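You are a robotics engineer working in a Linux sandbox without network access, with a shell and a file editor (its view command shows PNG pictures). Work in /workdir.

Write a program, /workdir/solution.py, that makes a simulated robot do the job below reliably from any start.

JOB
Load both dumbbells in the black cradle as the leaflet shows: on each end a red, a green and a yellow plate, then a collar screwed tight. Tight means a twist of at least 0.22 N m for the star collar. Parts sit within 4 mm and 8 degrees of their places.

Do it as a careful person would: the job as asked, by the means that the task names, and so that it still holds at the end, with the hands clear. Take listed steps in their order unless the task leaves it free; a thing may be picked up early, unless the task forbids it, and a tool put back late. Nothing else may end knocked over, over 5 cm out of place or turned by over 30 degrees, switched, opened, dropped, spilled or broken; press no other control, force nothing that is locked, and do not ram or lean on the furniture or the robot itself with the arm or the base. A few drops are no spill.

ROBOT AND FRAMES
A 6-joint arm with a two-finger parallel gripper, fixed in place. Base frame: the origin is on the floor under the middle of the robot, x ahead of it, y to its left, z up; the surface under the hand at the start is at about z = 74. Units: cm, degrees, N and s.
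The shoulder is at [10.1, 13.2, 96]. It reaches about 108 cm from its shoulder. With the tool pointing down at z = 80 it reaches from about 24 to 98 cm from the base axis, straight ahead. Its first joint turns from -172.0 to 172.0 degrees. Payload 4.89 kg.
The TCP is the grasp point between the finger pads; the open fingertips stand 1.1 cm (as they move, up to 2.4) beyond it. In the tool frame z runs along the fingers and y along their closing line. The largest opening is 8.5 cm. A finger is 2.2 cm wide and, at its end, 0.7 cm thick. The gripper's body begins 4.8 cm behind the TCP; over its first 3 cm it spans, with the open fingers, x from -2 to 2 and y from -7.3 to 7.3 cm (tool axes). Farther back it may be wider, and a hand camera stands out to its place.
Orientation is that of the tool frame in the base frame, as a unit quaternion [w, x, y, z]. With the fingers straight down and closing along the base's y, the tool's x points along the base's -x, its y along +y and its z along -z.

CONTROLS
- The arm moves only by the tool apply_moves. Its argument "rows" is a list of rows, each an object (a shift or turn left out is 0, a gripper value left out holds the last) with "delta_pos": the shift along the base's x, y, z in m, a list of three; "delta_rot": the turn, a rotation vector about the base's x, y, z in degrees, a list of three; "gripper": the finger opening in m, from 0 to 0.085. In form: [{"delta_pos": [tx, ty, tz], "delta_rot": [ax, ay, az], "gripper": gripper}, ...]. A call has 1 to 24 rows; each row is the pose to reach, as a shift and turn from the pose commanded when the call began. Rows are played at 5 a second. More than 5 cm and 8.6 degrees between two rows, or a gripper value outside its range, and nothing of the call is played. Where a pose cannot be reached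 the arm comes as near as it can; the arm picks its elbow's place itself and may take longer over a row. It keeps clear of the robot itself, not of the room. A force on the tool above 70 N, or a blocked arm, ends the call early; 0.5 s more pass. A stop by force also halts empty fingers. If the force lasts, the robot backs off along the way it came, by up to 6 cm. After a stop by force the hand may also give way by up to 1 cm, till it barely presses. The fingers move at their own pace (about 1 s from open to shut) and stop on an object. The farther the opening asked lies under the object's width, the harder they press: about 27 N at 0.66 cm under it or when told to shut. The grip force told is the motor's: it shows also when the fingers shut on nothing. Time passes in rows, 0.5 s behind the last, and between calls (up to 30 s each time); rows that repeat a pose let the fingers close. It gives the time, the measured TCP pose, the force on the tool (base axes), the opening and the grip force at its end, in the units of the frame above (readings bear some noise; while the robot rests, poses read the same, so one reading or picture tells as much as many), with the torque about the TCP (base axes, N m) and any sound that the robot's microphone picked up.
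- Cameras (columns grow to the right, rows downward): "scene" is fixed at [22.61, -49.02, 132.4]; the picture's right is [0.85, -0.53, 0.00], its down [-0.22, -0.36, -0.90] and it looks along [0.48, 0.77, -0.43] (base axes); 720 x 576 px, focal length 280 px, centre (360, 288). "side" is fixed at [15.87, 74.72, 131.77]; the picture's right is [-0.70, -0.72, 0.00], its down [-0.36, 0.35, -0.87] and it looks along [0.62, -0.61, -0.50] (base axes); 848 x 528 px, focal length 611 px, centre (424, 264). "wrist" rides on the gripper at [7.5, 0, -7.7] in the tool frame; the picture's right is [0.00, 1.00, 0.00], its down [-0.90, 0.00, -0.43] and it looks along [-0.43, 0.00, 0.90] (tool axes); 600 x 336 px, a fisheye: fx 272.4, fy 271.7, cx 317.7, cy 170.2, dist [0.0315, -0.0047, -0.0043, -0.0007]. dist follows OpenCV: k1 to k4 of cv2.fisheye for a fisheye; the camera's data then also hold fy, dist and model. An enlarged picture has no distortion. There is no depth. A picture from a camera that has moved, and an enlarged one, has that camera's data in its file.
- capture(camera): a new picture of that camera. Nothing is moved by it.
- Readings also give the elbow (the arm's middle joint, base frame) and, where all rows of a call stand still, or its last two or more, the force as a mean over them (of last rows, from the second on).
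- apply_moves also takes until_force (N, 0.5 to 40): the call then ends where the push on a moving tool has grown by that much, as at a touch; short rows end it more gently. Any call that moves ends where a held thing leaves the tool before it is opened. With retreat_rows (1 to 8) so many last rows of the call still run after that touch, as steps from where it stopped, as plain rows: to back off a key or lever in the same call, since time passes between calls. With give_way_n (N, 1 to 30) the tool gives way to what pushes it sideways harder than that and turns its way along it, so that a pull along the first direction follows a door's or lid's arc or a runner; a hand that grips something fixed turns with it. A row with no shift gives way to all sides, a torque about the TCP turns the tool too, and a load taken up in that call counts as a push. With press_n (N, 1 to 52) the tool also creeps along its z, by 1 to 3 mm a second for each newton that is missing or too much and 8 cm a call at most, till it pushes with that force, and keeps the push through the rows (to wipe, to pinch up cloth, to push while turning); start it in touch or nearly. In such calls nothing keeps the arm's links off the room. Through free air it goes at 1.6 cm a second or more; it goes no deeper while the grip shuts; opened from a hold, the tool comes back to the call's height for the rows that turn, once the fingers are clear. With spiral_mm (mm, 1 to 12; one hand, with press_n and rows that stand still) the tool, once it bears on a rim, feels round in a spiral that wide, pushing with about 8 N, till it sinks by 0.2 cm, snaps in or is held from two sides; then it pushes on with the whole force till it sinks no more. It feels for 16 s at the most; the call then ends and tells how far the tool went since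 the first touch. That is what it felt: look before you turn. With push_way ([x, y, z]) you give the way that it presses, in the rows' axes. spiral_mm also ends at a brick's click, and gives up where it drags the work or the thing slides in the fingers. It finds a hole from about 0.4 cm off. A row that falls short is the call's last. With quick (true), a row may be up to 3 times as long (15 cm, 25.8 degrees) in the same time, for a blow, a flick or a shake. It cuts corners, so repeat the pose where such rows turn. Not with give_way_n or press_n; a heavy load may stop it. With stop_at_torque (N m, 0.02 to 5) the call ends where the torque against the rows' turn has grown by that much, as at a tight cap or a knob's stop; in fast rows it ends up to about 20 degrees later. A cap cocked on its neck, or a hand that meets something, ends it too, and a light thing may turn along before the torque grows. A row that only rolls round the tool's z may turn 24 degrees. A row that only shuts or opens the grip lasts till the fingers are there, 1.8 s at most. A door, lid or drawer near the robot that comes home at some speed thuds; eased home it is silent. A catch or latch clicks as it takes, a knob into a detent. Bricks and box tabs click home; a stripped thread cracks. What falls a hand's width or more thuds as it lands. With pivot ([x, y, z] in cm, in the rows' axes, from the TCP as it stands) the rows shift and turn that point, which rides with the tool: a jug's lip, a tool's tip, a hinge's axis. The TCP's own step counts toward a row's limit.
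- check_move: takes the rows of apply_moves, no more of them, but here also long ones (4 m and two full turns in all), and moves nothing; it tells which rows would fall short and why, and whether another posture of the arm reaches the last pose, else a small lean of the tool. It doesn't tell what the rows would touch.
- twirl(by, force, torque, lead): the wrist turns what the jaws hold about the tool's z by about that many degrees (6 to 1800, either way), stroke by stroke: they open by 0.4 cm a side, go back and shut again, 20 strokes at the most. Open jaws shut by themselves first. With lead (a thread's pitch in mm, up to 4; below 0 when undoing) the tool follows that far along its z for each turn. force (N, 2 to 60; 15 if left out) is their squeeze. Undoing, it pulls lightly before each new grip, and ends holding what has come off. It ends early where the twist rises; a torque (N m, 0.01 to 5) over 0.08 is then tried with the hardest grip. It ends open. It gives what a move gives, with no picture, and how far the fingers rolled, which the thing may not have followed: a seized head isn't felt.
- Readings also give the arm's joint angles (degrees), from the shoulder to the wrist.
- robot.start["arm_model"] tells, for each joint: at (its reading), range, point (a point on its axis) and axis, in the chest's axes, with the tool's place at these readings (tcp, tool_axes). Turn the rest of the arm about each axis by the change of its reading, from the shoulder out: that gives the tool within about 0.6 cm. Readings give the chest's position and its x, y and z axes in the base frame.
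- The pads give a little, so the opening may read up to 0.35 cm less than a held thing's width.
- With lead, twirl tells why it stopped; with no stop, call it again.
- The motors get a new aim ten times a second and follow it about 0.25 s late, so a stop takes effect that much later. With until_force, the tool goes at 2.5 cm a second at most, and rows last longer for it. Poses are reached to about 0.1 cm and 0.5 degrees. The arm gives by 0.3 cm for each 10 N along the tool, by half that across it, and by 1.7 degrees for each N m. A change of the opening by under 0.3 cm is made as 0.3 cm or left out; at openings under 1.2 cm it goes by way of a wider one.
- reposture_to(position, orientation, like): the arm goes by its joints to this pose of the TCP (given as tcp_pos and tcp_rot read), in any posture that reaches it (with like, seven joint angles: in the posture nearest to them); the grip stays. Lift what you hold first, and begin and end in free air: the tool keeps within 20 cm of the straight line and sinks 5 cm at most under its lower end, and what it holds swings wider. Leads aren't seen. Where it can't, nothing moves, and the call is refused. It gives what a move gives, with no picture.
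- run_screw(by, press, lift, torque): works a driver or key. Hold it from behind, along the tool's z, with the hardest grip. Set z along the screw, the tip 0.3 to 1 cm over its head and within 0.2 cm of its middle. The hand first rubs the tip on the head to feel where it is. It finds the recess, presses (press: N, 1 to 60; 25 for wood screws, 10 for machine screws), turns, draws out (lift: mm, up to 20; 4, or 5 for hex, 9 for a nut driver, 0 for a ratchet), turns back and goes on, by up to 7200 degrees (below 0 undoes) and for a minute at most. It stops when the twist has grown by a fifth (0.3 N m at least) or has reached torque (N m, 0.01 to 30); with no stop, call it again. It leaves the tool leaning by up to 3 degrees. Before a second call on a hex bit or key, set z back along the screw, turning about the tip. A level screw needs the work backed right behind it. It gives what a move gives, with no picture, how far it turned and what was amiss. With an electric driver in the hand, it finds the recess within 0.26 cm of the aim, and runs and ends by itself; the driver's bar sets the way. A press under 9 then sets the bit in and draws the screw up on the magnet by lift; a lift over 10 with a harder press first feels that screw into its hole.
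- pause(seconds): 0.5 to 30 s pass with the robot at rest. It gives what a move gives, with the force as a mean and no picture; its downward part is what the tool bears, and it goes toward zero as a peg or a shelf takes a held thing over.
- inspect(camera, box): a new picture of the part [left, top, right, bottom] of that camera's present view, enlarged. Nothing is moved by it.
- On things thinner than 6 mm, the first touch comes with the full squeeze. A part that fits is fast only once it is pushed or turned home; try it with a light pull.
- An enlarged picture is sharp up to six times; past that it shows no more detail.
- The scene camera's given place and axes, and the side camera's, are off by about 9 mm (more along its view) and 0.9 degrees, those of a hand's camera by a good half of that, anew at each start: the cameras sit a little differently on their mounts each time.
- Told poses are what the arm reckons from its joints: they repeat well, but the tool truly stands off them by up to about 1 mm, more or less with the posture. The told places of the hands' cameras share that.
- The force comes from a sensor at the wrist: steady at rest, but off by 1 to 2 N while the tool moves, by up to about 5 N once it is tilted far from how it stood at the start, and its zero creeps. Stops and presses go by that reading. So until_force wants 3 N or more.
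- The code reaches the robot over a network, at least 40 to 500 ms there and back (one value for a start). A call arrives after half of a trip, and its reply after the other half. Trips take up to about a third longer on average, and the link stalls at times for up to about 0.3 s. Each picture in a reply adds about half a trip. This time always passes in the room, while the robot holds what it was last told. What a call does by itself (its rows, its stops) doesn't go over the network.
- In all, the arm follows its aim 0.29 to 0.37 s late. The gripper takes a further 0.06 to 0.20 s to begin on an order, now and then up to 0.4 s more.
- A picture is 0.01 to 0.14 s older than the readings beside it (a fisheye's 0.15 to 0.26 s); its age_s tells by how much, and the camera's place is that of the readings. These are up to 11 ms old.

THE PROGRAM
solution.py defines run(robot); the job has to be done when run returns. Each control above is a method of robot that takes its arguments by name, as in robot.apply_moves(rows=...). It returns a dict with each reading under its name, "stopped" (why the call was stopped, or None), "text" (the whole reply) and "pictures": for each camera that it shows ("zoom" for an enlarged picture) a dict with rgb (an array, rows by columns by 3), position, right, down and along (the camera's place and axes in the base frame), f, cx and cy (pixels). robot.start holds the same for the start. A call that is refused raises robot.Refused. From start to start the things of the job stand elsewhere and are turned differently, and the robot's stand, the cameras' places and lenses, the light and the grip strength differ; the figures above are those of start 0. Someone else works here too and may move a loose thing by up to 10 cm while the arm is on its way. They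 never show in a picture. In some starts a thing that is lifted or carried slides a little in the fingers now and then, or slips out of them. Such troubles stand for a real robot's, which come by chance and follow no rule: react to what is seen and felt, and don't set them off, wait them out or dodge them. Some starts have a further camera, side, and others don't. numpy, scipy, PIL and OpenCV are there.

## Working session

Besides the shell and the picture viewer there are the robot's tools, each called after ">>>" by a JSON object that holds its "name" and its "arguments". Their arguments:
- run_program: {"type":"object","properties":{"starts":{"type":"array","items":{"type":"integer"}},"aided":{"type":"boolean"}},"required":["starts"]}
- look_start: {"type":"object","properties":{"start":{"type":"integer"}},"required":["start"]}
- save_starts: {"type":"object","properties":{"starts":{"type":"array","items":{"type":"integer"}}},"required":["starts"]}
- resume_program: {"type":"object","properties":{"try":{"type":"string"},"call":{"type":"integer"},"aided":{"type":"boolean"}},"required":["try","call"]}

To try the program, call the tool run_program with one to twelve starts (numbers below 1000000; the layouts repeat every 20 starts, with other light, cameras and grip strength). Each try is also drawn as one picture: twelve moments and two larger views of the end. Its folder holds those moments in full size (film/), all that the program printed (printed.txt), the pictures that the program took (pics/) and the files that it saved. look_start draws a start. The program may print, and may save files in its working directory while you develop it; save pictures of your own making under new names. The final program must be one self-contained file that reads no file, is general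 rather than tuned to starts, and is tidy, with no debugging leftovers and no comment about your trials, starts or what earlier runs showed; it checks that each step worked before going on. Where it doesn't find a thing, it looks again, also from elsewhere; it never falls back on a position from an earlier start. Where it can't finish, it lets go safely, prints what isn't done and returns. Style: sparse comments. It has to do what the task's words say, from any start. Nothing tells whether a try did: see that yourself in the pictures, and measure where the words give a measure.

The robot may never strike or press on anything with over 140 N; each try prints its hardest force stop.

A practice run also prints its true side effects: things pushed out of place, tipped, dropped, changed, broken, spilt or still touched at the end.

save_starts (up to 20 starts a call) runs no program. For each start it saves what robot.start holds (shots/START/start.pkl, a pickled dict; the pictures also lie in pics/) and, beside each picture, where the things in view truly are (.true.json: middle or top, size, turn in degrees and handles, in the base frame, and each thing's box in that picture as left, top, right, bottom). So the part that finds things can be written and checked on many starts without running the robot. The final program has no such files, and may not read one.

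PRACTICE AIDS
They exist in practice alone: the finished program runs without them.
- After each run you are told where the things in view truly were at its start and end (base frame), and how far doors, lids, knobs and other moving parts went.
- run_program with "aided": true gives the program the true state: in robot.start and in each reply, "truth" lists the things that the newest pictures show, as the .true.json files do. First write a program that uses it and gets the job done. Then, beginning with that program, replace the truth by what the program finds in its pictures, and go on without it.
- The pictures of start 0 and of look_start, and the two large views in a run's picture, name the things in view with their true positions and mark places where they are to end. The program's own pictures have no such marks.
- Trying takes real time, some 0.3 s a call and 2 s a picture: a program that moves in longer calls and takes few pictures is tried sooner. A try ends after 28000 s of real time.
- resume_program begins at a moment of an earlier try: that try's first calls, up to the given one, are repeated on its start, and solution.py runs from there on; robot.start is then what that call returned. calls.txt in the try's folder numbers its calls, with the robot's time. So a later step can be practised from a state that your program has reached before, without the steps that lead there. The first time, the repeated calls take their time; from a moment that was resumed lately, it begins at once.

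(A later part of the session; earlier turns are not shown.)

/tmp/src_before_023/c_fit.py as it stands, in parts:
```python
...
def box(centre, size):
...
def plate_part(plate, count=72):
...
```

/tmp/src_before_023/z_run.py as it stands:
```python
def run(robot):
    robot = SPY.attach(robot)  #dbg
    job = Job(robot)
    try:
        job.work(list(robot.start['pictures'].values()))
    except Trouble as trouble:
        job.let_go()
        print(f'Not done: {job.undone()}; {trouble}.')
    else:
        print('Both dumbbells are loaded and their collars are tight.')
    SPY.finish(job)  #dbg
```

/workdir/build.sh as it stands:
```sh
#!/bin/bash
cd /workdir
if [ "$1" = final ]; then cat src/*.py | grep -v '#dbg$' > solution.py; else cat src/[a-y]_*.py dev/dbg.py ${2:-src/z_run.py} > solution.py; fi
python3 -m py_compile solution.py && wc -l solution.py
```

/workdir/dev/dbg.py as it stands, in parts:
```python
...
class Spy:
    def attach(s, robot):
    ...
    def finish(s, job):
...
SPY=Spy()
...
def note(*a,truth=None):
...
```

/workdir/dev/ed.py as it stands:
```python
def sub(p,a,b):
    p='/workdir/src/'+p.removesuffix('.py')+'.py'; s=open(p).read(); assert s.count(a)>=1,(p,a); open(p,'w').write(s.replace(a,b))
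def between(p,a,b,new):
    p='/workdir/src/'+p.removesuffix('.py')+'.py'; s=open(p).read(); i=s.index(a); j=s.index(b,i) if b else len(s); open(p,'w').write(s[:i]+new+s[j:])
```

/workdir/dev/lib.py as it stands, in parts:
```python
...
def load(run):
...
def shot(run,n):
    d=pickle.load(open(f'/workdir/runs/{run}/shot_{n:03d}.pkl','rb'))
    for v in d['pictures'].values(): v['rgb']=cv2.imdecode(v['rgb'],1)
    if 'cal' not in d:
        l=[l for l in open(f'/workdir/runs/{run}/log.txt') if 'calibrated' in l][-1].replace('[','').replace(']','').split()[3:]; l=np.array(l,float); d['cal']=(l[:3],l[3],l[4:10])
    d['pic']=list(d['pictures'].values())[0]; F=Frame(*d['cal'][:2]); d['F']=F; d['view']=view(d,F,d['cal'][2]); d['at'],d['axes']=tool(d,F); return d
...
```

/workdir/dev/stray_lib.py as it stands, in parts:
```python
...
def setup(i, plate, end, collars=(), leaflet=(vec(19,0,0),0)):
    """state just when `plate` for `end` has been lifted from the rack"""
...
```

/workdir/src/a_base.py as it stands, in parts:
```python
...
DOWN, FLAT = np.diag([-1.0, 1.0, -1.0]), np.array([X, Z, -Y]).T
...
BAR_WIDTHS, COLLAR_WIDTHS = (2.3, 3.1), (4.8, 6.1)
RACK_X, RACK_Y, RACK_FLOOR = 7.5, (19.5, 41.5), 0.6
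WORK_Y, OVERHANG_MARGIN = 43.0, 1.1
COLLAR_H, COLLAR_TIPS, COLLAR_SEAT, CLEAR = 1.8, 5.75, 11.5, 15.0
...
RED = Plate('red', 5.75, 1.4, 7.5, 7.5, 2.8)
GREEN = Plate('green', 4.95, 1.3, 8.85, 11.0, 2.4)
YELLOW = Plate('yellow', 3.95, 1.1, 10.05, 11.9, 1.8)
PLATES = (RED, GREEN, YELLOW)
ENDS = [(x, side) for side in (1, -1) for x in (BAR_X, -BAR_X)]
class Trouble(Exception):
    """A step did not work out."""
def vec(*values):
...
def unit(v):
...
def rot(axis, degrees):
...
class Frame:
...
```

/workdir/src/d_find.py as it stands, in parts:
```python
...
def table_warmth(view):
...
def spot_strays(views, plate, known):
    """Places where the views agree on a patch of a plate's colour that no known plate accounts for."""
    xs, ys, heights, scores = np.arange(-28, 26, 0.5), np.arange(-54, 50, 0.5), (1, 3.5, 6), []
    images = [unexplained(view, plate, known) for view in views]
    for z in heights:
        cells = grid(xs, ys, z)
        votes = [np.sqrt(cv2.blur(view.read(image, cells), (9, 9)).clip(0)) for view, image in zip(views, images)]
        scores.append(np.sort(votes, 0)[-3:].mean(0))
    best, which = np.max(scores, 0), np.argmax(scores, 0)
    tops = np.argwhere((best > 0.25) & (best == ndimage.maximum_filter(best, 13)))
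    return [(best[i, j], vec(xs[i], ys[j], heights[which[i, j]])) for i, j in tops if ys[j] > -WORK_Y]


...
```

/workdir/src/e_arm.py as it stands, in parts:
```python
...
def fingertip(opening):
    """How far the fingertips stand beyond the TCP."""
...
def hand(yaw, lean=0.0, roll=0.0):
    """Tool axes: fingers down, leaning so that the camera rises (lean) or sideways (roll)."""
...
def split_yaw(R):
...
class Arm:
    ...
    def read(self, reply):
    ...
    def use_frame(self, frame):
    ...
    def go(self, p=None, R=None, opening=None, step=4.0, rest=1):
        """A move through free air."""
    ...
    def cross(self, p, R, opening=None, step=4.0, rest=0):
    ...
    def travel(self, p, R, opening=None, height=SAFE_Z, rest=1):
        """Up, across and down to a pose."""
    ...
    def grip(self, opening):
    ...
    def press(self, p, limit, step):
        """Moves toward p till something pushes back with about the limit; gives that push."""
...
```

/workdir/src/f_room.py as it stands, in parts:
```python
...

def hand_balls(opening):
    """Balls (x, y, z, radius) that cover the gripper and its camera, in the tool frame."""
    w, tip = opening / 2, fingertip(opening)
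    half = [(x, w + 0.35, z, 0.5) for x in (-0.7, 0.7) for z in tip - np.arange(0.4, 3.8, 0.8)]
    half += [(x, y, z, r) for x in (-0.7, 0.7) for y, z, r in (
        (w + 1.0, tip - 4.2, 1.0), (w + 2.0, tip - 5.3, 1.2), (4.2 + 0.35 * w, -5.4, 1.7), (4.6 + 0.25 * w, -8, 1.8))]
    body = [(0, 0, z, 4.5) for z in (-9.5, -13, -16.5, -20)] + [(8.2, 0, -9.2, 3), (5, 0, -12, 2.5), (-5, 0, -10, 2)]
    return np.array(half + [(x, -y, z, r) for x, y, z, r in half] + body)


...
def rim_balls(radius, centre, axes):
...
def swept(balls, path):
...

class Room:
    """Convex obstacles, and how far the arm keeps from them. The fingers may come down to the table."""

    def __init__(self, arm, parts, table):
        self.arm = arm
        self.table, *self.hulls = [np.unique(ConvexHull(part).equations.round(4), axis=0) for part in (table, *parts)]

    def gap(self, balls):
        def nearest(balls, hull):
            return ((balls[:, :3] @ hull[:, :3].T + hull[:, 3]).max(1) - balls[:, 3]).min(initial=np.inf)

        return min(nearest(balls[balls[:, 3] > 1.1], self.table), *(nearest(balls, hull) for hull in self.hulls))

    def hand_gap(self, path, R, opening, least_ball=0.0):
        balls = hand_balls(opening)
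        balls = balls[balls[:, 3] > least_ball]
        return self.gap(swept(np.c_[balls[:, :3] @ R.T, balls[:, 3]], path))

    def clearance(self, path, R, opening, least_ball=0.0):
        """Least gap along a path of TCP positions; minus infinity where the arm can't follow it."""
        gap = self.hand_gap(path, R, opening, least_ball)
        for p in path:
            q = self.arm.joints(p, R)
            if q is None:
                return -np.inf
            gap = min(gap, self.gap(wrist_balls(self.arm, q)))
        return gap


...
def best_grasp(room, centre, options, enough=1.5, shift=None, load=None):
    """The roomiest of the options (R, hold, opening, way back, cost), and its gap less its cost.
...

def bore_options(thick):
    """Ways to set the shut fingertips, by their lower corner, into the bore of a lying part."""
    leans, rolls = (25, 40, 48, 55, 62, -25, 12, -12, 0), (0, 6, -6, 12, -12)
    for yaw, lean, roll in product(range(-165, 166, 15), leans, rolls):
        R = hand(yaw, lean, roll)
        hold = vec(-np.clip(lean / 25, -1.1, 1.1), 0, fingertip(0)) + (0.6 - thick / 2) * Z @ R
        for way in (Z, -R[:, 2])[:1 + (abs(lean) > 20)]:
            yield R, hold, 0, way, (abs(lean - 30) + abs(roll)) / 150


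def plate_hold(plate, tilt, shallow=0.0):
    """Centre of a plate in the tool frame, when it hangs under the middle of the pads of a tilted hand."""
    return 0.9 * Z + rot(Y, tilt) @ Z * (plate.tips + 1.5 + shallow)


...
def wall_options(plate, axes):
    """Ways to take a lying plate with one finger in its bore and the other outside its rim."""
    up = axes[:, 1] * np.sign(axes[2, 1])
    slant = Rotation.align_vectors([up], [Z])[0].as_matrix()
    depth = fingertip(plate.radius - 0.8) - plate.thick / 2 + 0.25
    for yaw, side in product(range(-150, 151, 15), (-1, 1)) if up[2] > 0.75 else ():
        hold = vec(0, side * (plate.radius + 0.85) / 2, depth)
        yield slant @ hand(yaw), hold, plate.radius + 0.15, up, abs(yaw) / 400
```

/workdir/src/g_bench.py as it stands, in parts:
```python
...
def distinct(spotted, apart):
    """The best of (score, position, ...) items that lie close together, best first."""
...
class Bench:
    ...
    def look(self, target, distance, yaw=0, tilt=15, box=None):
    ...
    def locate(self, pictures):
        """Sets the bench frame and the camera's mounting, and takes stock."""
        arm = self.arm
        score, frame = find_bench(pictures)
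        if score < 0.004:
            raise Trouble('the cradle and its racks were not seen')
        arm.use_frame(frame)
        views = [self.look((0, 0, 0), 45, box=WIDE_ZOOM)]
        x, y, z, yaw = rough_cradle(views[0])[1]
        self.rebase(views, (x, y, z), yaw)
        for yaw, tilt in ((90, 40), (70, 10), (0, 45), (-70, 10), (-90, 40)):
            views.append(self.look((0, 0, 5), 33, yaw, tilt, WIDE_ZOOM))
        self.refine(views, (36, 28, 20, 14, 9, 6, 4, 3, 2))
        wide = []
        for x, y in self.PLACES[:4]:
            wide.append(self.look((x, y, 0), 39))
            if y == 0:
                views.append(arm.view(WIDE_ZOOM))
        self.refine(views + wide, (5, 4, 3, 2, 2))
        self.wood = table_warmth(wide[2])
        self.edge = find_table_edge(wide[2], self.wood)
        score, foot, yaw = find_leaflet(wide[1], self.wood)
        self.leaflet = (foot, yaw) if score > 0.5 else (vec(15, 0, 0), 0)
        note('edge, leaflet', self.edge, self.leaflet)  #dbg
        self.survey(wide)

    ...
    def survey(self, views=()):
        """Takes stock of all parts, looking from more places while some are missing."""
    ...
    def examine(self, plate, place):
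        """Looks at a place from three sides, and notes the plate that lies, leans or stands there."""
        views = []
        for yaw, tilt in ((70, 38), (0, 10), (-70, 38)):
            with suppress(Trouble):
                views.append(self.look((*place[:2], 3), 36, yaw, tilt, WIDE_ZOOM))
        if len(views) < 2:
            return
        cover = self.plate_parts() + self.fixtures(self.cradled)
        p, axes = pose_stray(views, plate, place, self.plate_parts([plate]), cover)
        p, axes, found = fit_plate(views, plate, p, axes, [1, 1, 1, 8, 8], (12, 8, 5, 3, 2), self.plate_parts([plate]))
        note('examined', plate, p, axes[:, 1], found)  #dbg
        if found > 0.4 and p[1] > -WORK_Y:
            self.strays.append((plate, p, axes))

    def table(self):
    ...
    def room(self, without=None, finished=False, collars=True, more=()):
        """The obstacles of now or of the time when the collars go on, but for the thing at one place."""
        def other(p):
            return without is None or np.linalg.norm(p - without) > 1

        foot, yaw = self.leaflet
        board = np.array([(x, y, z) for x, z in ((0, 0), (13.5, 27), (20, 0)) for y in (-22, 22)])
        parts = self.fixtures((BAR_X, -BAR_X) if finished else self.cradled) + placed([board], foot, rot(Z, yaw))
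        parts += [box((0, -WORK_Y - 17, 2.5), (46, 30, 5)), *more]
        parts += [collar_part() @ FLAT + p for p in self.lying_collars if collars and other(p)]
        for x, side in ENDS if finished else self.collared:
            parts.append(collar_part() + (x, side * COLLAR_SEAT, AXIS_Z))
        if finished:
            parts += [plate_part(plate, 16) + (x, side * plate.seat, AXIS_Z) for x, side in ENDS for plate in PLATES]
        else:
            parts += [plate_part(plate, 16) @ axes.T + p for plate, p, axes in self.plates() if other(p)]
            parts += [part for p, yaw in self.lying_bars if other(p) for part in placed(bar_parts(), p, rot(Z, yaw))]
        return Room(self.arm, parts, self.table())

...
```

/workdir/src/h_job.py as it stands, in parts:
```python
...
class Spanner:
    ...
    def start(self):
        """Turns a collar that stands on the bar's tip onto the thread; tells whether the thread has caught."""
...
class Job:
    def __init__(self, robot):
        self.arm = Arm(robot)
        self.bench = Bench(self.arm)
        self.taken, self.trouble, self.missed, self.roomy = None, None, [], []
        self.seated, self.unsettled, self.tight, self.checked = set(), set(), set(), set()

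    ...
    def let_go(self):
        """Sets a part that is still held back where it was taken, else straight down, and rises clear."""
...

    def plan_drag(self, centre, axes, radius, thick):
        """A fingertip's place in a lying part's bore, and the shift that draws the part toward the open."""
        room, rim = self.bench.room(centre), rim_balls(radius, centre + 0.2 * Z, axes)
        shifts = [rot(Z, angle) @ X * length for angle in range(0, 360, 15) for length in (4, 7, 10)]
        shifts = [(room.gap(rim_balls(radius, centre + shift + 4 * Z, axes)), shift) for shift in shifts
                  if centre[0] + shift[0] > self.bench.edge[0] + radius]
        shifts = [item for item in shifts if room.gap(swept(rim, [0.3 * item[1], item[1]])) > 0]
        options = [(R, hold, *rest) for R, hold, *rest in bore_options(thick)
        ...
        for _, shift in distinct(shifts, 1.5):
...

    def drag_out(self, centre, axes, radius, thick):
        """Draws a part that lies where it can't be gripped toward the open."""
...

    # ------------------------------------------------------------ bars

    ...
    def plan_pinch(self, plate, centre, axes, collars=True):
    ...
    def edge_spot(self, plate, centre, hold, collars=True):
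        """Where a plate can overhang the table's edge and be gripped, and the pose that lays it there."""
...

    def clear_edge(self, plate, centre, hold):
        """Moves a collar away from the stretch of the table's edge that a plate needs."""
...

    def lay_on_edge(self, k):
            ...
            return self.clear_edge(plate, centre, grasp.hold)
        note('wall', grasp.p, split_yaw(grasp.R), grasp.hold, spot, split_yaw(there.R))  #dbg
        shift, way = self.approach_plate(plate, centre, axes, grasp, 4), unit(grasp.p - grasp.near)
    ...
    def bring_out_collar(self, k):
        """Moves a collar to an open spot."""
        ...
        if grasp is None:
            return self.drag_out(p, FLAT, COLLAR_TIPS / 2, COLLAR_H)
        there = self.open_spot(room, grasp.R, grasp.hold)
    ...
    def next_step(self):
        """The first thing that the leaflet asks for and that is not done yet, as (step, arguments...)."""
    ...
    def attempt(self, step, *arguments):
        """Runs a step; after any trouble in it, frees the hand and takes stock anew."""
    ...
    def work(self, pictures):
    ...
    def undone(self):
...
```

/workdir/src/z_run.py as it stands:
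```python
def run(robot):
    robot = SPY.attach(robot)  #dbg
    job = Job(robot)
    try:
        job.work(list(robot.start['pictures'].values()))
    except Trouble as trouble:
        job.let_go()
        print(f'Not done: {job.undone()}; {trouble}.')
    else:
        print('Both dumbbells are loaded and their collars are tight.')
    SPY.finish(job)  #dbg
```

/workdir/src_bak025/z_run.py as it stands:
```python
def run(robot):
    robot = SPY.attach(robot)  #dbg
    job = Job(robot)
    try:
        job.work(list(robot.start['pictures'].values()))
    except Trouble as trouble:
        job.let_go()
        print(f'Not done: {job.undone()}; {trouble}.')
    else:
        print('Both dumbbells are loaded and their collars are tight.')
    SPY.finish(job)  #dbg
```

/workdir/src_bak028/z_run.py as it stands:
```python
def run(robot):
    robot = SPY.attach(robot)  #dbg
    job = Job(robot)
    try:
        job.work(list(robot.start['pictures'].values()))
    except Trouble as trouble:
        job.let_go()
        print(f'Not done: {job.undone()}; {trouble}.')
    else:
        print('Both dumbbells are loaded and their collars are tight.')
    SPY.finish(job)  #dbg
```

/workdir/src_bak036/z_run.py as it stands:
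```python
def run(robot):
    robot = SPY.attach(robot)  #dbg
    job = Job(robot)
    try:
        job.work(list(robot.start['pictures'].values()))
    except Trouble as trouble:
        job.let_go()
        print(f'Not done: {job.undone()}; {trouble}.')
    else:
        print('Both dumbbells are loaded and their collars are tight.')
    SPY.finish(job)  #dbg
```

```bash
cd /workdir && python3 - <<'E'
exec(open('/workdir/dev/ed.py').read())
# room: soft hulls
between('f_room','class Room:','    def hand_gap(','''def planes(parts):
    return [np.unique(ConvexHull(part).equations.round(4), axis=0) for part in parts]


class Room:
    """Convex obstacles, and how far the arm keeps from them. The fingers may come down to the floors."""

    def __init__(self, arm, parts, floors):
        self.arm, self.hulls, self.floors = arm, planes(parts), planes(floors)

    def gap(self, balls):
        def nearest(balls, hulls):
            return min(((balls[:, :3] @ hull[:, :3].T + hull[:, 3]).max(1) - balls[:, 3]).min(initial=np.inf)
                       for hull in hulls)

        return min(nearest(balls[balls[:, 3] > 1.1], self.floors), nearest(balls, self.hulls))

''')
sub('g_bench',"""        parts += [box((0, -WORK_Y - 17, 2.5), (46, 30, 5)), *more]
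""","""        parts, floors = [*parts, *more], [self.table()]
        (parts if without is None or without[1] > -WORK_Y else floors).append(box((0, -WORK_Y - 17, 2.5), (46, 30, 5)))
""")
sub('g_bench',"return Room(self.arm, parts, self.table())","return Room(self.arm, parts, floors)")
sub('g_bench',"""        if found > 0.4 and p[1] > -WORK_Y:
""","""        if found > (0.4 if p[1] > -WORK_Y else 0.55):
""")
sub('d_find',"xs, ys, heights, scores = np.arange(-28, 26, 0.5), np.arange(-54, 50, 0.5), (1, 3.5, 6), []","xs, ys, heights, scores = np.arange(-28, 26, 0.5), np.arange(-60, 50, 0.5), (1, 3.5, 6), []")
sub('d_find',"""    return [(best[i, j], vec(xs[i], ys[j], heights[which[i, j]])) for i, j in tops if ys[j] > -WORK_Y]
""","""    return [(best[i, j] - 0.4 * (ys[j] < -WORK_Y), vec(xs[i], ys[j], heights[which[i, j]]))
            for i, j in tops if ys[j] > -WORK_Y - 9]
""")
E
cat > /tmp/t.py <<'E'
exec(open('/workdir/dev/lib.py').read())
run='037_start92'
views=[shot(run,n)['view'] for n in range(62,72)]
for k in (4,7,10):
  for plate in PLATES:
    known=[plate_part(plate,24)+(x,s*plate.seat,10.4) for x,s in ENDS]+[plate_part(plate,24)+(7,-11.9,10.4)]
    print(k,plate.colour,[(round(float(s),2),p) for s,p in distinct(spot_strays(views[:k],plate,known),5)])
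E
python3 /tmp/t.py
```

```text
4 red [(0.35, array([-11., -49.,   1.]))]
4 green [(0.49, array([ -3.5, -48.5,   1. ]))]
4 yellow [(0.44, array([  4. , -46.5,   1. ]))]
7 red [(0.38, array([-11., -49.,   1.])), (0.32, array([-17., -49.,   1.]))]
7 green [(0.52, array([ -3.5, -48. ,   1. ]))]
7 yellow [(0.46, array([  4., -46.,   1.]))]
10 red [(0.4, array([-11., -49.,   1.])), (0.32, array([-17., -49.,   1.]))]
10 green [(0.89, array([ -2.5, -43. ,   3.5])), (0.81, array([ -4., -38.,   6.])), (0.53, array([ -3.5, -47.5,   1. ]))]
10 yellow [(0.47, array([  4. , -46.5,   1. ])), (0.25, array([-3.,  4.,  6.]))]
```

```bash
cd /workdir && python3 - <<'E'
exec(open('/workdir/dev/ed.py').read())
between('f_room','def bore_options(','def plate_hold(','''def fingertip_options(depth):
    """Ways to set the shut fingertips with their lower corner at a depth under a point."""
    leans, rolls = (25, 40, 48, 55, 62, -25, 12, -12, 0), (0, 6, -6, 12, -12)
    for yaw, lean, roll in product(range(-165, 166, 15), leans, rolls):
        R = hand(yaw, lean, roll)
        hold = vec(-np.clip(lean / 25, -1.1, 1.1), 0, fingertip(0)) + depth * Z @ R
        for way in (Z, -R[:, 2])[:1 + (abs(lean) > 20)]:
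            yield R, hold, 0, way, (abs(lean - 30) + abs(roll)) / 150


''')
between('h_job','    def plan_drag(','    # ------------------------------------------------------------ bars','''    def plan_drag(self, room, centre, axes, radius, thick):
        """A place for the fingertips in a lying part's bore, and the shift that draws the part toward the open."""
        rim, top = rim_balls(radius, centre + 0.2 * Z, axes), centre + thick / 2 * Z
        tried = [unit(shift) for place, shift in self.dragged if np.linalg.norm(place - centre) < 1.5]
        shifts = [rot(Z, angle) @ X * length for angle in range(0, 360, 15) for length in (4, 7, 10)]
        shifts = [(room.gap(rim_balls(radius, centre + shift + 4 * Z, axes)) - 0.2 * max(centre[0] + shift[0], 0)
                   - 3 * sum(way @ unit(shift) > 0.8 for way in tried), shift) for shift in shifts
                  if centre[0] + shift[0] > self.bench.edge[0] + radius]
        shifts = [item for item in shifts if room.gap(swept(rim, [0.3 * item[1], item[1]])) > 0]
        options = [(R, hold, *rest) for R, hold, *rest in fingertip_options(0.6 + 1.5 * np.hypot(*axes[:2, 1]))
                   if room.hand_gap([top - R @ hold], R, 0) > 0.15]
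        for _, shift in distinct(shifts, 1.5):
            grasp, _ = best_grasp(room, top, options, 1, shift)
            if grasp:
                return grasp, shift
        raise Trouble('a part lies where the hand has no room')

    def plan_roll(self, room, plate, centre, axes):
        """A place for the fingertips behind a standing plate, and the shift that rolls it to where it can be gripped."""
        rim, ahead = rim_balls(plate.radius, centre + 0.2 * Z, axes), unit(np.cross(axes[:, 1], Z))
        itself = Room(self.arm, [plate_part(plate, 24) @ axes.T + centre], [self.bench.table()])
        for length, way in product(np.arange(4, 22, 1.5), sorted((ahead, -ahead), key=lambda way: way[0])):
            shift, behind = length * way, centre - (plate.radius + 1.2) * way
            if (centre[0] + shift[0] > self.bench.edge[0] + 2 * plate.radius
                    and room.gap(swept(rim, [0.3 * shift, shift + 1.5 * way])) > -0.2
                    and all(self.plan_pinch(plate, centre + shift + more * way, axes, False) for more in (-1.5, 1.5))):
                options = [(R, hold, 0, back, cost) for R, hold, _, back, cost in fingertip_options(1.0)
                           if abs(R[:, 1] @ way) > 0.9
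                           and itself.hand_gap([behind - R @ hold + 9 * back, behind - R @ hold], R, 0) > 0.15]
                grasp, _ = best_grasp(room, behind, options, 1, shift + 0.5 * way)
                if grasp:
                    return grasp, shift + 0.5 * way
        raise Trouble('a plate stands where the hand has no room')

    def drag(self, centre, grasp, shift):
        """Moves a part that can't be gripped where it is, with the shut fingertips."""
        arm = self.arm
        note('drag', centre, shift, split_yaw(grasp.R))  #dbg
        self.dragged.append((centre, shift))
        arm.travel(grasp.near, grasp.R, 0)
        arm.go(grasp.p + 5 * unit(grasp.near - grasp.p), step=2)
        arm.press(grasp.p, 8, 0.3)
        arm.press(arm.p + shift, 25, 0.3)
        arm.go(arm.p + 1.5 * unit(grasp.near - grasp.p))
        arm.go(grasp.near + shift)
        self.bench.survey()

''')
sub('h_job',"self.taken, self.trouble, self.missed, self.roomy = None, None, [], []","self.taken, self.trouble, self.missed, self.dragged, self.roomy = None, None, [], [], []")
between('h_job','    def clear_edge(','        note(\'wall\', grasp.p','''    def make_way(self, k, place):
        """Moves collar k away, and not to the place that a plate needs."""
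        self.bench.kept_free = [place]
        self.bring_out_collar(k)

    def clear_edge(self, plate, centre, hold):
        """Moves a collar away from the stretch of the table's edge that a plate needs."""
        bench, (spot, _) = self.bench, self.edge_spot(plate, centre, hold, collars=False)
        if spot is None or not bench.lying_collars:
            raise Trouble('there is no room on the edge of the table')
        self.make_way(int(np.argmin([np.linalg.norm(p - spot) for p in bench.lying_collars])), spot)

    def bring_out_plate(self, k):
        """Rolls or draws a plate toward the open; a collar that is in the way goes first."""
        bench = self.bench
        plate, centre, axes = stray = bench.strays.pop(k)
        if abs(axes[2, 1]) < LYING:
            grasp, shift = self.plan_roll(bench.room(centre, collars=False), plate, centre, axes)
        else:
            grasp, shift = self.plan_drag(bench.room(centre, collars=False), centre, axes, plate.radius, plate.thick)
        bench.strays.append(stray)
        path = [grasp.near, grasp.p, grasp.p + shift, grasp.near + shift]
        balls = np.r_[swept(rim_balls(plate.radius, centre, axes), [0 * shift, shift]), swept(hand_balls(grasp.R, 0), path)]
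        for i, p in enumerate(bench.lying_collars):
            if (np.linalg.norm(balls[:, :3] - p, axis=1) - balls[:, 3]).min() < COLLAR_TIPS / 2:
                return self.make_way(i, centre + shift)
        self.drag(centre, grasp, shift)

    def lay_on_edge(self, k):
        """Carries a lying plate by its wall to the table's edge, where its faces can be gripped."""
        arm, bench = self.arm, self.bench
        plate, centre, axes = bench.strays[k]
        grasp, _ = best_grasp(bench.room(centre), centre, wall_options(plate, axes), 0.8)
        if grasp is None:
            return self.bring_out_plate(k)
        spot, there = self.edge_spot(plate, centre, grasp.hold)
        if there is None:
            return self.clear_edge(plate, centre, grasp.hold)
''')
sub('h_job',"return self.drag_out(p, FLAT, COLLAR_TIPS / 2, COLLAR_H)","return self.drag(p, *self.plan_drag(room, p, FLAT, COLLAR_TIPS / 2, COLLAR_H))")
sub('f_room',"if up[2] > 0.75 else ()","if up[2] >= LYING else ()")
sub('a_base',"WORK_Y, OVERHANG_MARGIN = 43.0, 1.1","WORK_Y, OVERHANG_MARGIN, LYING = 43.0, 1.1, 0.75")
sub('f_room','''def hand_balls(opening):
    """Balls (x, y, z, radius) that cover the gripper and its camera, in the tool frame."""''','''def hand_balls(R, opening):
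    """Balls (x, y, z, radius) round the TCP that cover a gripper with the axes R, and its camera."""''')
sub('f_room',"""    return np.array(half + [(x, -y, z, r) for x, y, z, r in half] + body)
""","""    balls = np.array(half + [(x, -y, z, r) for x, y, z, r in half] + body)
    return np.c_[balls[:, :3] @ R.T, balls[:, 3]]
""")
sub('f_room',"""        balls = hand_balls(opening)
        balls = balls[balls[:, 3] > least_ball]
        return self.gap(swept(np.c_[balls[:, :3] @ R.T, balls[:, 3]], path))
""","""        balls = hand_balls(R, opening)
        return self.gap(swept(balls[balls[:, 3] > least_ball], path))
""")
E
grep -n "hand_balls\|bore_options\|drag_out" src/*.py dev/*.py | cut -c1-150
cat > /tmp/t.py <<'E'
exec(open('/workdir/dev/stray_lib.py').read())
for i in (3,9):
  for plate in (GREEN,YELLOW):
    for end in ENDS:
      job=setup(i,plate,end)
      for y in (12.0,13.15+plate.thick/2,15.3):
        if y<13 and plate is GREEN: continue
        c=vec(end[0],end[1]*y,plate.radius); job.bench.strays=[(plate,c,np.eye(3))]
        if job.plan_pinch(plate,c,np.eye(3)): continue
        job.bench.strays=[]; t=time.time()
        try:
            g,s=job.plan_roll(job.bench.room(c,collars=False),plate,c,np.eye(3)); out=(s,split_yaw(g.R)[0].round(),np.degrees(split_yaw(g.R)[1]).round())
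        except Trouble as e: out=e
        print(i,plate.colour.ljust(6),str(end).ljust(10),round(y,1),out,round(time.time()-t,1),flush=True)
E
timeout 570 python3 /tmp/t.py
```

```text
src/f_room.py:3:def hand_balls(R, opening):
src/f_room.py:53:        balls = hand_balls(R, opening)
src/h_job.py:447:        balls = np.r_[swept(rim_balls(plate.radius, centre, axes), [0 * shift, shift]), swept(hand_balls(grasp.R, 0), path)]
dev/t15.py:5:    H=hand_balls(7); H[:,:3]=H[:,:3]@R.T+p; H=H[H[:,3]>.6]; h=[room.gap(x[None]) for x in H]
dev/t23.py:19:                q=p-R@hold; bl=hand_balls(o); bl[:,:3]=bl[:,:3]@R.T+q
3 green  (7.0, 1)   13.8 (array([-4.5, -0. , -0. ]), np.float64(75.0), array([-0., 40.,  0.])) 0.9
3 green  (7.0, -1)  13.8 (array([-4.5, -0. , -0. ]), np.float64(-101.0), array([-10.,  40.,  -0.])) 1.7
3 yellow (7.0, 1)   12.0 (array([6., 0., 0.]), np.float64(90.0), array([-0., 48.,  0.])) 1.7
3 yellow (7.0, 1)   13.7 (array([4.5, 0. , 0. ]), np.float64(75.0), array([-0., 40.,  0.])) 1.0
3 yellow (7.0, 1)   15.3 (array([-4.5, -0. , -0. ]), np.float64(102.0), array([11., 25.,  0.])) 1.2
3 yellow (-7.0, 1)  12.0 (array([-4.5, -0. , -0. ]), np.float64(75.0), array([-0., 48.,  0.])) 2.0
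3 yellow (-7.0, 1)  13.7 (array([-4.5, -0. , -0. ]), np.float64(75.0), array([-0., 40.,  0.])) 1.4
3 yellow (7.0, -1)  12.0 (array([6., 0., 0.]), np.float64(-105.0), array([ 0., 48., -0.])) 1.6
3 yellow (7.0, -1)  13.7 (array([4.5, 0. , 0. ]), np.float64(-105.0), array([ 0., 40., -0.])) 0.9
3 yellow (7.0, -1)  15.3 (array([-4.5, -0. , -0. ]), np.float64(-102.0), array([-11.,  25.,  -0.])) 1.0
3 yellow (-7.0, -1) 12.0 (array([-4.5, -0. , -0. ]), np.float64(-90.0), array([ 0., 48., -0.])) 1.8
9 green  (7.0, -1)  13.8 (array([7.5, 0. , 0. ]), np.float64(-94.0), array([10., 40., -0.])) 11.6
9 yellow (7.0, 1)   12.0 a plate stands where the hand has no room 19.1
9 yellow (7.0, 1)   13.7 (array([-10.5,  -0. ,  -0. ]), np.float64(117.0), array([ 5., 48.,  0.])) 6.0
9 yellow (7.0, -1)  12.0 (array([-16.5,  -0. ,  -0. ]), np.float64(-105.0), array([ 0., 55., -0.])) 5.9
9 yellow (7.0, -1)  13.7 (array([-15.,  -0.,  -0.]), np.float64(-105.0), array([ 0., 40., -0.])) 5.3
9 yellow (7.0, -1)  15.3 (array([-4.5, -0. , -0. ]), np.float64(-105.0), array([ 0., 40., -0.])) 1.2
```

```bash
cd /workdir && python3 - <<'E'
exec(open('/workdir/dev/ed.py').read())
sub('h_job',"for length, way in product(np.arange(4, 22, 1.5), sorted((ahead, -ahead), key=lambda way: way[0])):","for way, length in product(sorted((ahead, -ahead), key=lambda way: way[0]), np.arange(4, 22, 1.5)):")
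sub('h_job',"""        path = [grasp.near, grasp.p, grasp.p + shift, grasp.near + shift]
        balls = np.r_[swept(rim_balls(plate.radius, centre, axes), [0 * shift, shift]), swept(hand_balls(grasp.R, 0), path)]
""","""        balls = np.r_[swept(rim_balls(plate.radius, centre, axes), [0 * shift, shift]),
                      swept(hand_balls(grasp.R, 0), [grasp.near, grasp.p, grasp.p + shift, grasp.near + shift])]
""")
sub('h_job','"""A place for the fingertips behind a standing plate, and the shift that rolls it to where it can be gripped."""','"""A place for the fingertips behind a standing plate, and the shift that rolls it to where the hand fits."""')
E
cat dev/ex17.py; cat dev/ex15.py; sed -n 425,429p runs/037_start84/calls.txt; grep calibrated runs/037_start84/log.txt runs/037_start92/log.txt runs/037_start88/log.txt
```

```text
START0={'stopped': None, 'clock': 0.0, 'tcp_pos': [1.77, -53.89, 109.47], 'tcp_rot': [0.0, 0.0, 1.0, 0.0], 'wrist_force': [0.0, 0.0, 0.0], 'ft_torque': [0.0, 0.0, 0.0], 'gripper_width': 8.52, 'grip_force': 0.0, 'joint angles': [-108.9, 4.7, 0.0, 92.2, 96.9, 90.0, -108.9], 'elbow': [5.5, -3.5, 138.4], 'chest position': [-0.02, 0.0, 96.0], 'chest axes': [[1.0, 0.0004, 0.0], [-0.0004, 1.0, 0.0], [0.0, 0.0, 1.0]], 'arm_model': {'at': [-108.87, 4.65, 0.0, 92.2, 96.86, 90.0, -108.88], 'range': [[-170.0, 170.0], [-95.0, 112.0], [0.0, 0.0], [2.0, 164.0], [-66.0, 273.0], [-170.0, 170.0], [-175.0, 175.0]], 'point': [[6.0, 0.0, 0.0], [19.06, -4.46, 0.0], [19.06, -4.46, 0.0], [5.55, -3.49, 42.36], [-7.04, -40.32, 37.69], [4.98, -44.42, 37.69], [1.75, -53.89, 27.69]], 'axis': [[0.0, 0.0, 1.0], [0.9463, -0.3234, 0.0], [0.0, 0.0, 0.0], [0.9463, -0.3234, 0.0], [-0.9463, 0.3234, 0.0], [0.3234, 0.9463, -0.0002], [0.0, -0.0002, -1.0]], 'slides': [False,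 False, False, False, False, False, False], 'tcp': [1.74, -53.89, 13.48], 'tool_axes': [[-1.0, -0.0002, 0.0], [-0.0002, 1.0, -0.0002], [0.0, -0.0002, -1.0]]}}

def run(robot):
    robot = SPY.attach(robot)
    robot.start=dict(START0)
    job = Job(robot); b=job.bench
    try:
        job.arm.read(robot.pause(seconds=0.5)); job.arm.use_frame(Frame((50.18,-54.37,73.98),-45.0)); job.arm.eye=vec(0.20,0.04,0.65,-0.18,-0.19,-0.49)
        b.edge=(-24.15,0); b.leaflet=(vec(25,-5,0),0); b.collared=ENDS[:3]; job.tight=set(ENDS[:3]); b.cradled={7.0:0,-7.0:0}; job.seated={7.0,-7.0}; job.let_go()
        b.wood=table_warmth(b.look((-14,0,0),39)); b.survey()
        for _ in range(7):
            step=job.next_step()
            if not step: break
            job.attempt(*step)
    except Trouble as trouble:
        print(f'Not done: {job.undone()}; {trouble}.')
    SPY.finish(job)
def chaos(job, rng, kinds, chance):
    arm=job.arm; play=arm.play; close=job.close; st={'fuse':None}
    def close2(widths):
        close(widths)
        kind='plate' if widths[1]<2 else 'bar' if widths==BAR_WIDTHS else 'collar' if widths==COLLAR_WIDTHS else 'wall'
        st['fuse']=None
        if kind in kinds and rng.random()<chance and not st.get('last'):
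            st['fuse']=rng.integers(4,24 if kind=='plate' else 45); st['aside']=rng.random()<0.4
        st['last']=st['fuse'] is not None or (st.get('last') and kind=='wall')
    def play2(poses,**o):
        if job.taken is None or o: st['fuse']=None
        if st['fuse'] is not None:
            if st['fuse']<len(poses):
                k=st['fuse']; st['fuse']=None
                if st['aside']:
                    play(poses); arm.rise(24); arm.go(vec(rng.uniform(-12,-6),np.sign(arm.p[1])*rng.uniform(20,33),arm.p[2])); arm.go(arm.p-(arm.p[2]-12)*Z,rot(X,rng.choice([-20,20]))@arm.R); arm.grip(arm.opening+1.5)
                else:
                    play(poses[:k]+[(p,R,arm.opening+1) for p,R,_ in poses[k:k+3]])
                arm.read(arm.robot.pause(seconds=2)); arm.grip(0); note('CHAOS drop',arm.p,st['aside']); arm.fault='dropped on purpose'; arm.sync(); return False
            st['fuse']-=len(poses)
        return play(poses,**o)
    arm.play=play2; job.close=close2
START0={'arm_model': {'at': [-111.84, -4.67, 0.0, 109.41, 105.01, 90.03, -112.01], 'range': [[-170.0, 170.0], [-95.0, 112.0], [0.0, 0.0], [2.0, 164.0], [-66.0, 273.0], [-170.0, 170.0], [-175.0, 175.0]], 'point': [[6.0, 0.0, 0.0], [18.81, -5.13, 0.0], [18.81, -5.13, 0.0], [7.94, 2.95, 42.36], [-6.17, -32.24, 32.38], [5.62, -36.96, 32.38], [1.88, -46.28, 22.43]], 'axis': [[0.0, 0.0, 1.0], [0.9282, -0.3721, 0.0], [0.0, 0.0, 0.0], [0.9282, -0.3721, 0.0], [-0.9282, 0.3721, 0.0], [0.3721, 0.9282, -0.0046], [-0.0022, -0.0041, -1.0]], 'slides': [False, False, False, False, False, False, False], 'tcp': [1.85, -46.34, 8.22], 'tool_axes': [[-1.0, -0.0029, 0.0022], [-0.0029, 1.0, -0.0041], [-0.0022, -0.0041, -1.0]]}, 'chest axes': [[1.0, 0.0004, 0.0], [-0.0004, 1.0, 0.0], [0.0, 0.0, 1.0]], 'chest position': [-0.0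, -0.01, 96.0], 'tcp_pos': [1.85, -46.35, 104.23], 'tcp_rot': [-0.001, -0.002, 1.0, -0.002], 'wrist_force': [0.0, 0.0, 0.0], 'ft_torque': [0.0, 0.0, 0.0], 'gripper_width': 8.53}

def run(robot):
    resumed=robot.start.get('clock',0)>0
    robot = SPY.attach(robot)
    if resumed: robot.start=dict(START0)
    job = Job(robot); b=job.bench
    try:
        if resumed:
            job.arm.read(robot.pause(seconds=0.5)); job.arm.use_frame(Frame((50.26,-54.63,73.87),-44.97)); job.arm.eye=vec(-0.03,-0.31,-0.80,0.17,-0.23,0.89)
            b.edge=(-24.05,0); b.leaflet=(vec(24.75,-5.75,0),0); b.collared=[(7.0,1)]; b.cradled={7.0:0,-7.0:0}; job.let_go()
            b.wood=table_warmth(b.look((-14,0,0),39)); b.survey()
            for _ in range(16):
                step=job.next_step()
                if not step: break
                job.attempt(*step)
            return
        if robot.start['tcp_pos'][1]>-40:
            seed=int(np.asarray(robot.start['pictures']['wrist']['rgb']).sum())
            chaos(job,np.random.default_rng(seed),('collar','bar'),0.4)
        job.work(list(robot.start['pictures'].values()))
    except Trouble as trouble:
        job.let_go()
        print(f'Not done: {job.undone()}; {trouble}.')
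    else:
        print('Both dumbbells are loaded and their collars are tight.')
    SPY.finish(job)
425 784.3 s apply_moves
426 786.5 s apply_moves
427 788.3 s apply_moves
428 790.0 s apply_moves
429 791.1 s apply_moves
runs/037_start84/log.txt:  12   21.4 calibrated [78.97 6.91 73.99] 0.13 [0.33 -0.44 -0.19 -0.19 0.40 0.04] 0.98
runs/037_start84/log.txt:  22   35.8 calibrated [78.97 6.90 73.99] -0.02 [0.35 -0.45 -0.20 -0.22 0.33 0.18] 0.97
runs/037_start92/log.txt:  12   22.4 calibrated [74.00 6.91 74.01] 0.49 [-0.26 -0.03 -0.25 0.42 0.56 -0.24] 0.98
runs/037_start92/log.txt:  22   36.6 calibrated [74.00 6.92 74.01] 0.02 [-0.12 -0.04 -0.26 0.39 0.26 0.12] 0.99
runs/037_start88/log.txt:  12   22.5 calibrated [79.08 -7.98 74.02] 0.02 [-0.03 -0.48 0.71 0.02 0.53 0.42] 0.98
runs/037_start88/log.txt:  22   36.8 calibrated [79.08 -7.98 74.02] 0.01 [-0.04 -0.50 0.72 -0.00 0.54 0.42] 0.99
```

```bash
cd /workdir && cat > dev/mkresume.py <<'E'
import pickle,sys,re,numpy as np
table={}
for a in sys.argv[1:]:
    run,call=a.split(':')
    s=pickle.load(open(f'/workdir/runs/{run}/start.pkl','rb')); s={k:v for k,v in s.items() if k not in('pictures','text','truth')}
    L=open(f'/workdir/runs/{run}/log.txt').read().splitlines()
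    num=lambda l:[float(x) for x in re.findall(r'-?\d+\.\d+',l)][1:]
    cal=num([l for l in L if 'calibrated' in l][-1]); el=num([l for l in L if 'edge, leaflet' in l][-1])
    t=float([l for l in open(f'/workdir/runs/{run}/calls.txt') if l.split()[0]==call][0].split()[1])
    table[t]=(s,cal,el)
open('/workdir/dev/table.py','w').write('TABLE='+repr(table)+'\n')
E
python3 dev/mkresume.py 037_start84:427 037_start92:412 037_start88:234
cat > dev/ex19_body.py <<'E'
def tip_drops(job, rng, kinds):
    arm=job.arm; feel=job.feel_in; st={'n':set()}
    def feel2(way,depth,enough,*a):
        if job.taken is not None:
            w=job.taken[2]; kind='collar' if w==COLLAR_WIDTHS else [p.colour for p in PLATES if p.widths==w][0]
            key=(kind,round(arm.p[0]/7),int(np.sign(arm.p[1])))
            if kind in kinds and key not in st['n'] and (kind=='collar' or key[1]>0 or rng.random()<0.5):
                st['n'].add(key)
                arm.go(arm.p+way*rng.uniform(0,0.9 if kind!='collar' else 0.5)); arm.grip(arm.opening+0.6)
                arm.read(arm.robot.pause(seconds=2)); arm.grip(0); note('CHAOS drop',kind,arm.p); raise Trouble('dropped on purpose')
        return feel(way,depth,enough,*a)
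    job.feel_in=feel2

def run(robot):
    clock=robot.start.get('clock',0)
    robot = SPY.attach(robot)
    if clock>0:
        s,cal,el=TABLE[min(TABLE,key=lambda t:abs(t-clock))]; robot.start=dict(s)
    job = Job(robot); b=job.bench
    try:
        if clock>0:
            job.arm.read(robot.pause(seconds=0.5)); job.arm.use_frame(Frame(cal[:3],cal[3])); job.arm.eye=vec(*cal[4:10])
            b.edge=tuple(el[:2]); b.leaflet=(vec(*el[2:5]),el[5]); b.cradled={7.0:0,-7.0:0}; job.seated={7.0,-7.0}; job.let_go()
            b.wood=table_warmth(b.look((-14,0,0),39)); b.survey()
            for _ in range(12):
                step=job.next_step()
                if not step or not b.strays: break
                job.attempt(*step)
            if job.next_step()[0]!=job.load_plate: job.attempt(*job.next_step())
            b.survey()
            for plate,p in ((GREEN,(-3.5,-48,1)),(RED,(-11,-49,1)),(RED,(-17,-49,1)),(YELLOW,(0,-52,1))): b.examine(plate,vec(*p))
            return
        seed=int(np.asarray(robot.start['pictures']['wrist']['rgb']).sum())
        tip_drops(job,np.random.default_rng(seed),KINDS)
        job.work(list(robot.start['pictures'].values()))
    except Trouble as trouble:
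        job.let_go()
        print(f'Not done: {job.undone()}; {trouble}.')
    else:
        print('Both dumbbells are loaded and their collars are tight.')
    SPY.finish(job)
E
(cat dev/table.py; echo "KINDS=('green','yellow','collar')"; cat dev/ex19_body.py) > dev/ex19.py; ./build.sh dbg dev/ex19.py
```

```text
2143 solution.py
```

>>> {"name": "resume_program", "arguments": {"try": "037_start84", "call": 427, "aided": true}}

```text
start 84: the program ran to its end; ended at 1230 s after 232 calls; force stops 0; side effects: none; picture: runs/038_start84/film.png
truly, at the start (base frame, cm): dumbbell bar middle [63.3, 30.7, 76.1], turned 173.0 degrees; large red plate middle [86.5, 44.1, 80.3], turned 0.0 degrees; medium green plate middle [86.5, 48.5, 79.6], turned 0.0 degrees; small yellow plate middle [86.5, 39.7, 78.6], turned 0.0 degrees; large red plate middle [86.5, 26.5, 80.3], turned 0.0 degrees; medium green plate middle [86.5, 35.3, 79.6], turned 0.0 degrees; small yellow plate middle [86.5, 30.9, 78.6], turned 0.0 degrees; dumbbell bar middle [64.7, -20.4, 76.1], turned 87.0 degrees; large red plate middle [86.5, -21.3, 80.3], turned 0.0 degrees; medium green plate middle [86.5, -16.9, 79.6], turned 0.0 degrees; small yellow plate middle [86.5, -12.5, 78.6], turned 0.0 degrees; large red plate middle [86.5, -25.7, 80.3], turned 0.0 degrees; medium green plate middle [86.5, -30.1, 79.6], turned 0.0 degrees; small yellow plate middle [86.5, -34.5, 78.6], turned 0.0 degrees; star collar middle [62.1, 1.2, 74.9], turned 178.0 degrees; star collar middle [74.4, 24.9, 74.9], turned 175.0 degrees
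truly, at the end (base frame, cm): dumbbell bar middle [72.0, 6.7, 84.5], turned 180.0 degrees; large red plate middle [72.0, 14.2, 84.4], turned 0.0 degrees; medium green plate middle [72.0, 15.6, 84.4], turned 0.0 degrees; small yellow plate middle [72.0, 16.8, 84.4], turned 180.0 degrees; large red plate middle [86.0, 14.2, 84.4], turned 0.0 degrees; medium green plate middle [86.0, 15.6, 84.4], turned 180.0 degrees; small yellow plate middle [86.0, 16.8, 84.4], turned 180.0 degrees; dumbbell bar middle [86.0, 6.7, 84.5], turned 0.0 degrees; large red plate middle [86.0, -0.8, 84.4], turned 0.0 degrees; medium green plate middle [86.0, -2.1, 84.4], turned 180.0 degrees; small yellow plate middle [94.9, 5.0, 74.5], turned -148.0 degrees; large red plate middle [72.0, -0.8, 84.4], turned 0.0 degrees; medium green plate middle [72.0, -2.1, 84.4], turned 0.0 degrees; small yellow plate middle [86.5, -34.5, 78.6], turned 0.0 degrees; star collar middle [62.1, 1.2, 74.9], turned 178.0 degrees; star collar middle [74.4, 24.9, 74.9], turned 175.0 degrees
```

```bash
cd /workdir; grep -v "shot\|cradled\|racks\| stack\|stock" runs/038_start84/log.txt | cut -c1-170
```

```text
  18  814.7 stray? yellow 0.75 [6.00 -17.00 1.00]
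  24  831.1 examined yellow [7.29 -15.96 2.45] [-0.01 0.43 0.90] 0.68
  24  831.1 STEP load_plate (yellow (7.00 -1))
  27  836.9 collar ((0.54 [-16.98 -5.87 0.90] -1.55) (0.62 [-4.89 -15.05 0.90] 28.27))
  32  836.9 grasp [-5.08 -15.35 2.52] (58.27 [0.00 -0.49 0.00]) [-2.22 -3.59 7.95] 7.00
  36  845.9 collar again [-4.89 -15.05 0.90] [-4.73 -14.78 0.90] 1.95 0.54
  39  852.2 take 5.80 [-0.01 0.13 0.70]
  47  868.0 set down [-16.18 -25.31 2.52] [0.01 -0.06 0.09]
  49  872.0 STEP load_plate (yellow (7.00 -1))
  50  872.0 drag [7.29 -15.96 2.45] [-6.76 1.81 0.00] (75.00 [0.00 -0.21 0.00])
  75  919.6 stray? yellow 0.76 [3.50 -17.50 1.00]
  81  936.0 examined yellow [1.91 -15.30 1.39] [-0.12 0.10 0.99] 0.72
  81  936.0 STEP load_plate (yellow (7.00 -1))
  85  936.0 drag [1.91 -15.30 1.39] [-8.66 -5.00 0.00] (-122.19 [0.09 0.70 -0.00])
 106  983.6 stray? yellow 0.75 [-3.00 -18.50 1.00]
 112  999.7 examined yellow [-1.28 -17.11 0.68] [-0.01 -0.02 1.00] 0.75
 112  999.7 STEP load_plate (yellow (7.00 -1))
 119  999.7 wall [-1.30 -19.54 2.65] (0.00 [0.02 -0.01 0.00]) [0.00 2.40 2.02] [-22.98 -30.00 0.55] (0.00 [0.00 0.00 0.00])
 123 1010.9 plate again [-1.28 -17.11 0.68] [-1.30 -17.09 0.71] 0.99 T bench [-1.26 -17.00 0.51] tool [0.01 2.53 6.18] yaw -123.0 tilt 0
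 126 1017.7 feel_in [0.00 0.00 0.00] 1.40 1.10 [0.39 -0.30 -0.36]
 127 1019.6 wall grip 3.28 [0.68 1.81 0.20]
 136 1037.2 set down [-22.98 -32.40 2.57] [0.01 -0.03 0.21]
 145 1054.6 examined yellow [-28.92 -11.42 4.44] [-0.94 0.33 0.10] 0.02
 157 1073.8 stray? yellow 0.67 [22.00 7.50 1.00]
 163 1088.3 examined yellow [7.59 2.78 4.27] [-0.56 0.83 -0.07] 0.01
 163 1088.3 stray? yellow 0.65 [21.50 17.50 3.50]
 169 1099.9 examined yellow [29.52 26.81 7.71] [0.76 0.19 0.62] 0.02
 169 1099.9 stray? yellow 0.58 [15.00 34.50 1.00]
 175 1111.2 examined yellow [7.31 37.14 3.83] [-0.95 0.29 0.11] 0.00
 177 1114.4 stray? yellow 0.90 [12.50 35.50 1.00]
 177 1114.4 stray? yellow 0.67 [22.00 7.50 1.00]
 177 1114.4 stray? yellow 0.65 [21.50 17.50 3.50]
 179 1120.2 stray? yellow 0.90 [12.50 35.50 1.00]
 179 1120.2 stray? yellow 0.86 [14.00 3.00 1.00]
 185 1132.8 examined yellow [7.22 0.61 1.44] [-0.00 0.05 1.00] 0.09
 185 1132.8 stray? yellow 0.67 [19.50 -19.50 1.00]
 191 1144.3 examined yellow [6.98 -22.60 4.64] [-0.79 -0.25 -0.56] 0.00
 193 1148.4 stray? yellow 0.90 [12.50 35.50 1.00]
 193 1148.4 stray? yellow 0.86 [14.00 3.00 1.00]
 193 1148.4 stray? yellow 0.67 [19.50 -19.50 1.00]
 195 1152.3 stray? yellow 0.90 [12.50 35.50 1.00]
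 195 1152.3 stray? yellow 0.86 [14.00 3.00 1.00]
 195 1152.3 stray? yellow 0.67 [19.50 -19.50 1.00]
 197 1156.5 stray? yellow 0.90 [12.50 35.50 1.00]
 197 1156.5 stray? yellow 0.86 [14.00 3.00 1.00]
 197 1156.5 stray? yellow 0.67 [19.50 -19.50 1.00]
 199 1160.4 stray? yellow 0.90 [12.50 35.50 1.00]
 199 1160.4 stray? yellow 0.86 [14.00 3.00 1.00]
 199 1160.4 stray? yellow 0.67 [19.50 -19.50 1.00]
 201 1165.5 stray? yellow 0.90 [12.50 35.50 1.00]
 201 1165.5 stray? yellow 0.86 [14.00 3.00 1.00]
 201 1165.5 stray? yellow 0.79 [15.50 -4.00 1.00]
 208 1177.4 examined yellow [15.92 -2.03 0.64] [-0.02 -0.00 1.00] 0.75
 214 1189.9 examined green [-1.36 -47.00 3.59] [-0.03 -0.56 0.83] 0.17
 220 1203.7 examined red [-11.04 -48.52 5.49] [-0.97 0.01 -0.25] 0.14
 226 1217.5 examined red [-19.27 -47.50 6.00] [0.99 0.01 0.12] 0.14
 232 1229.3 examined yellow [-5.20 -64.43 5.11] [-0.74 0.66 0.15] 0.03
```

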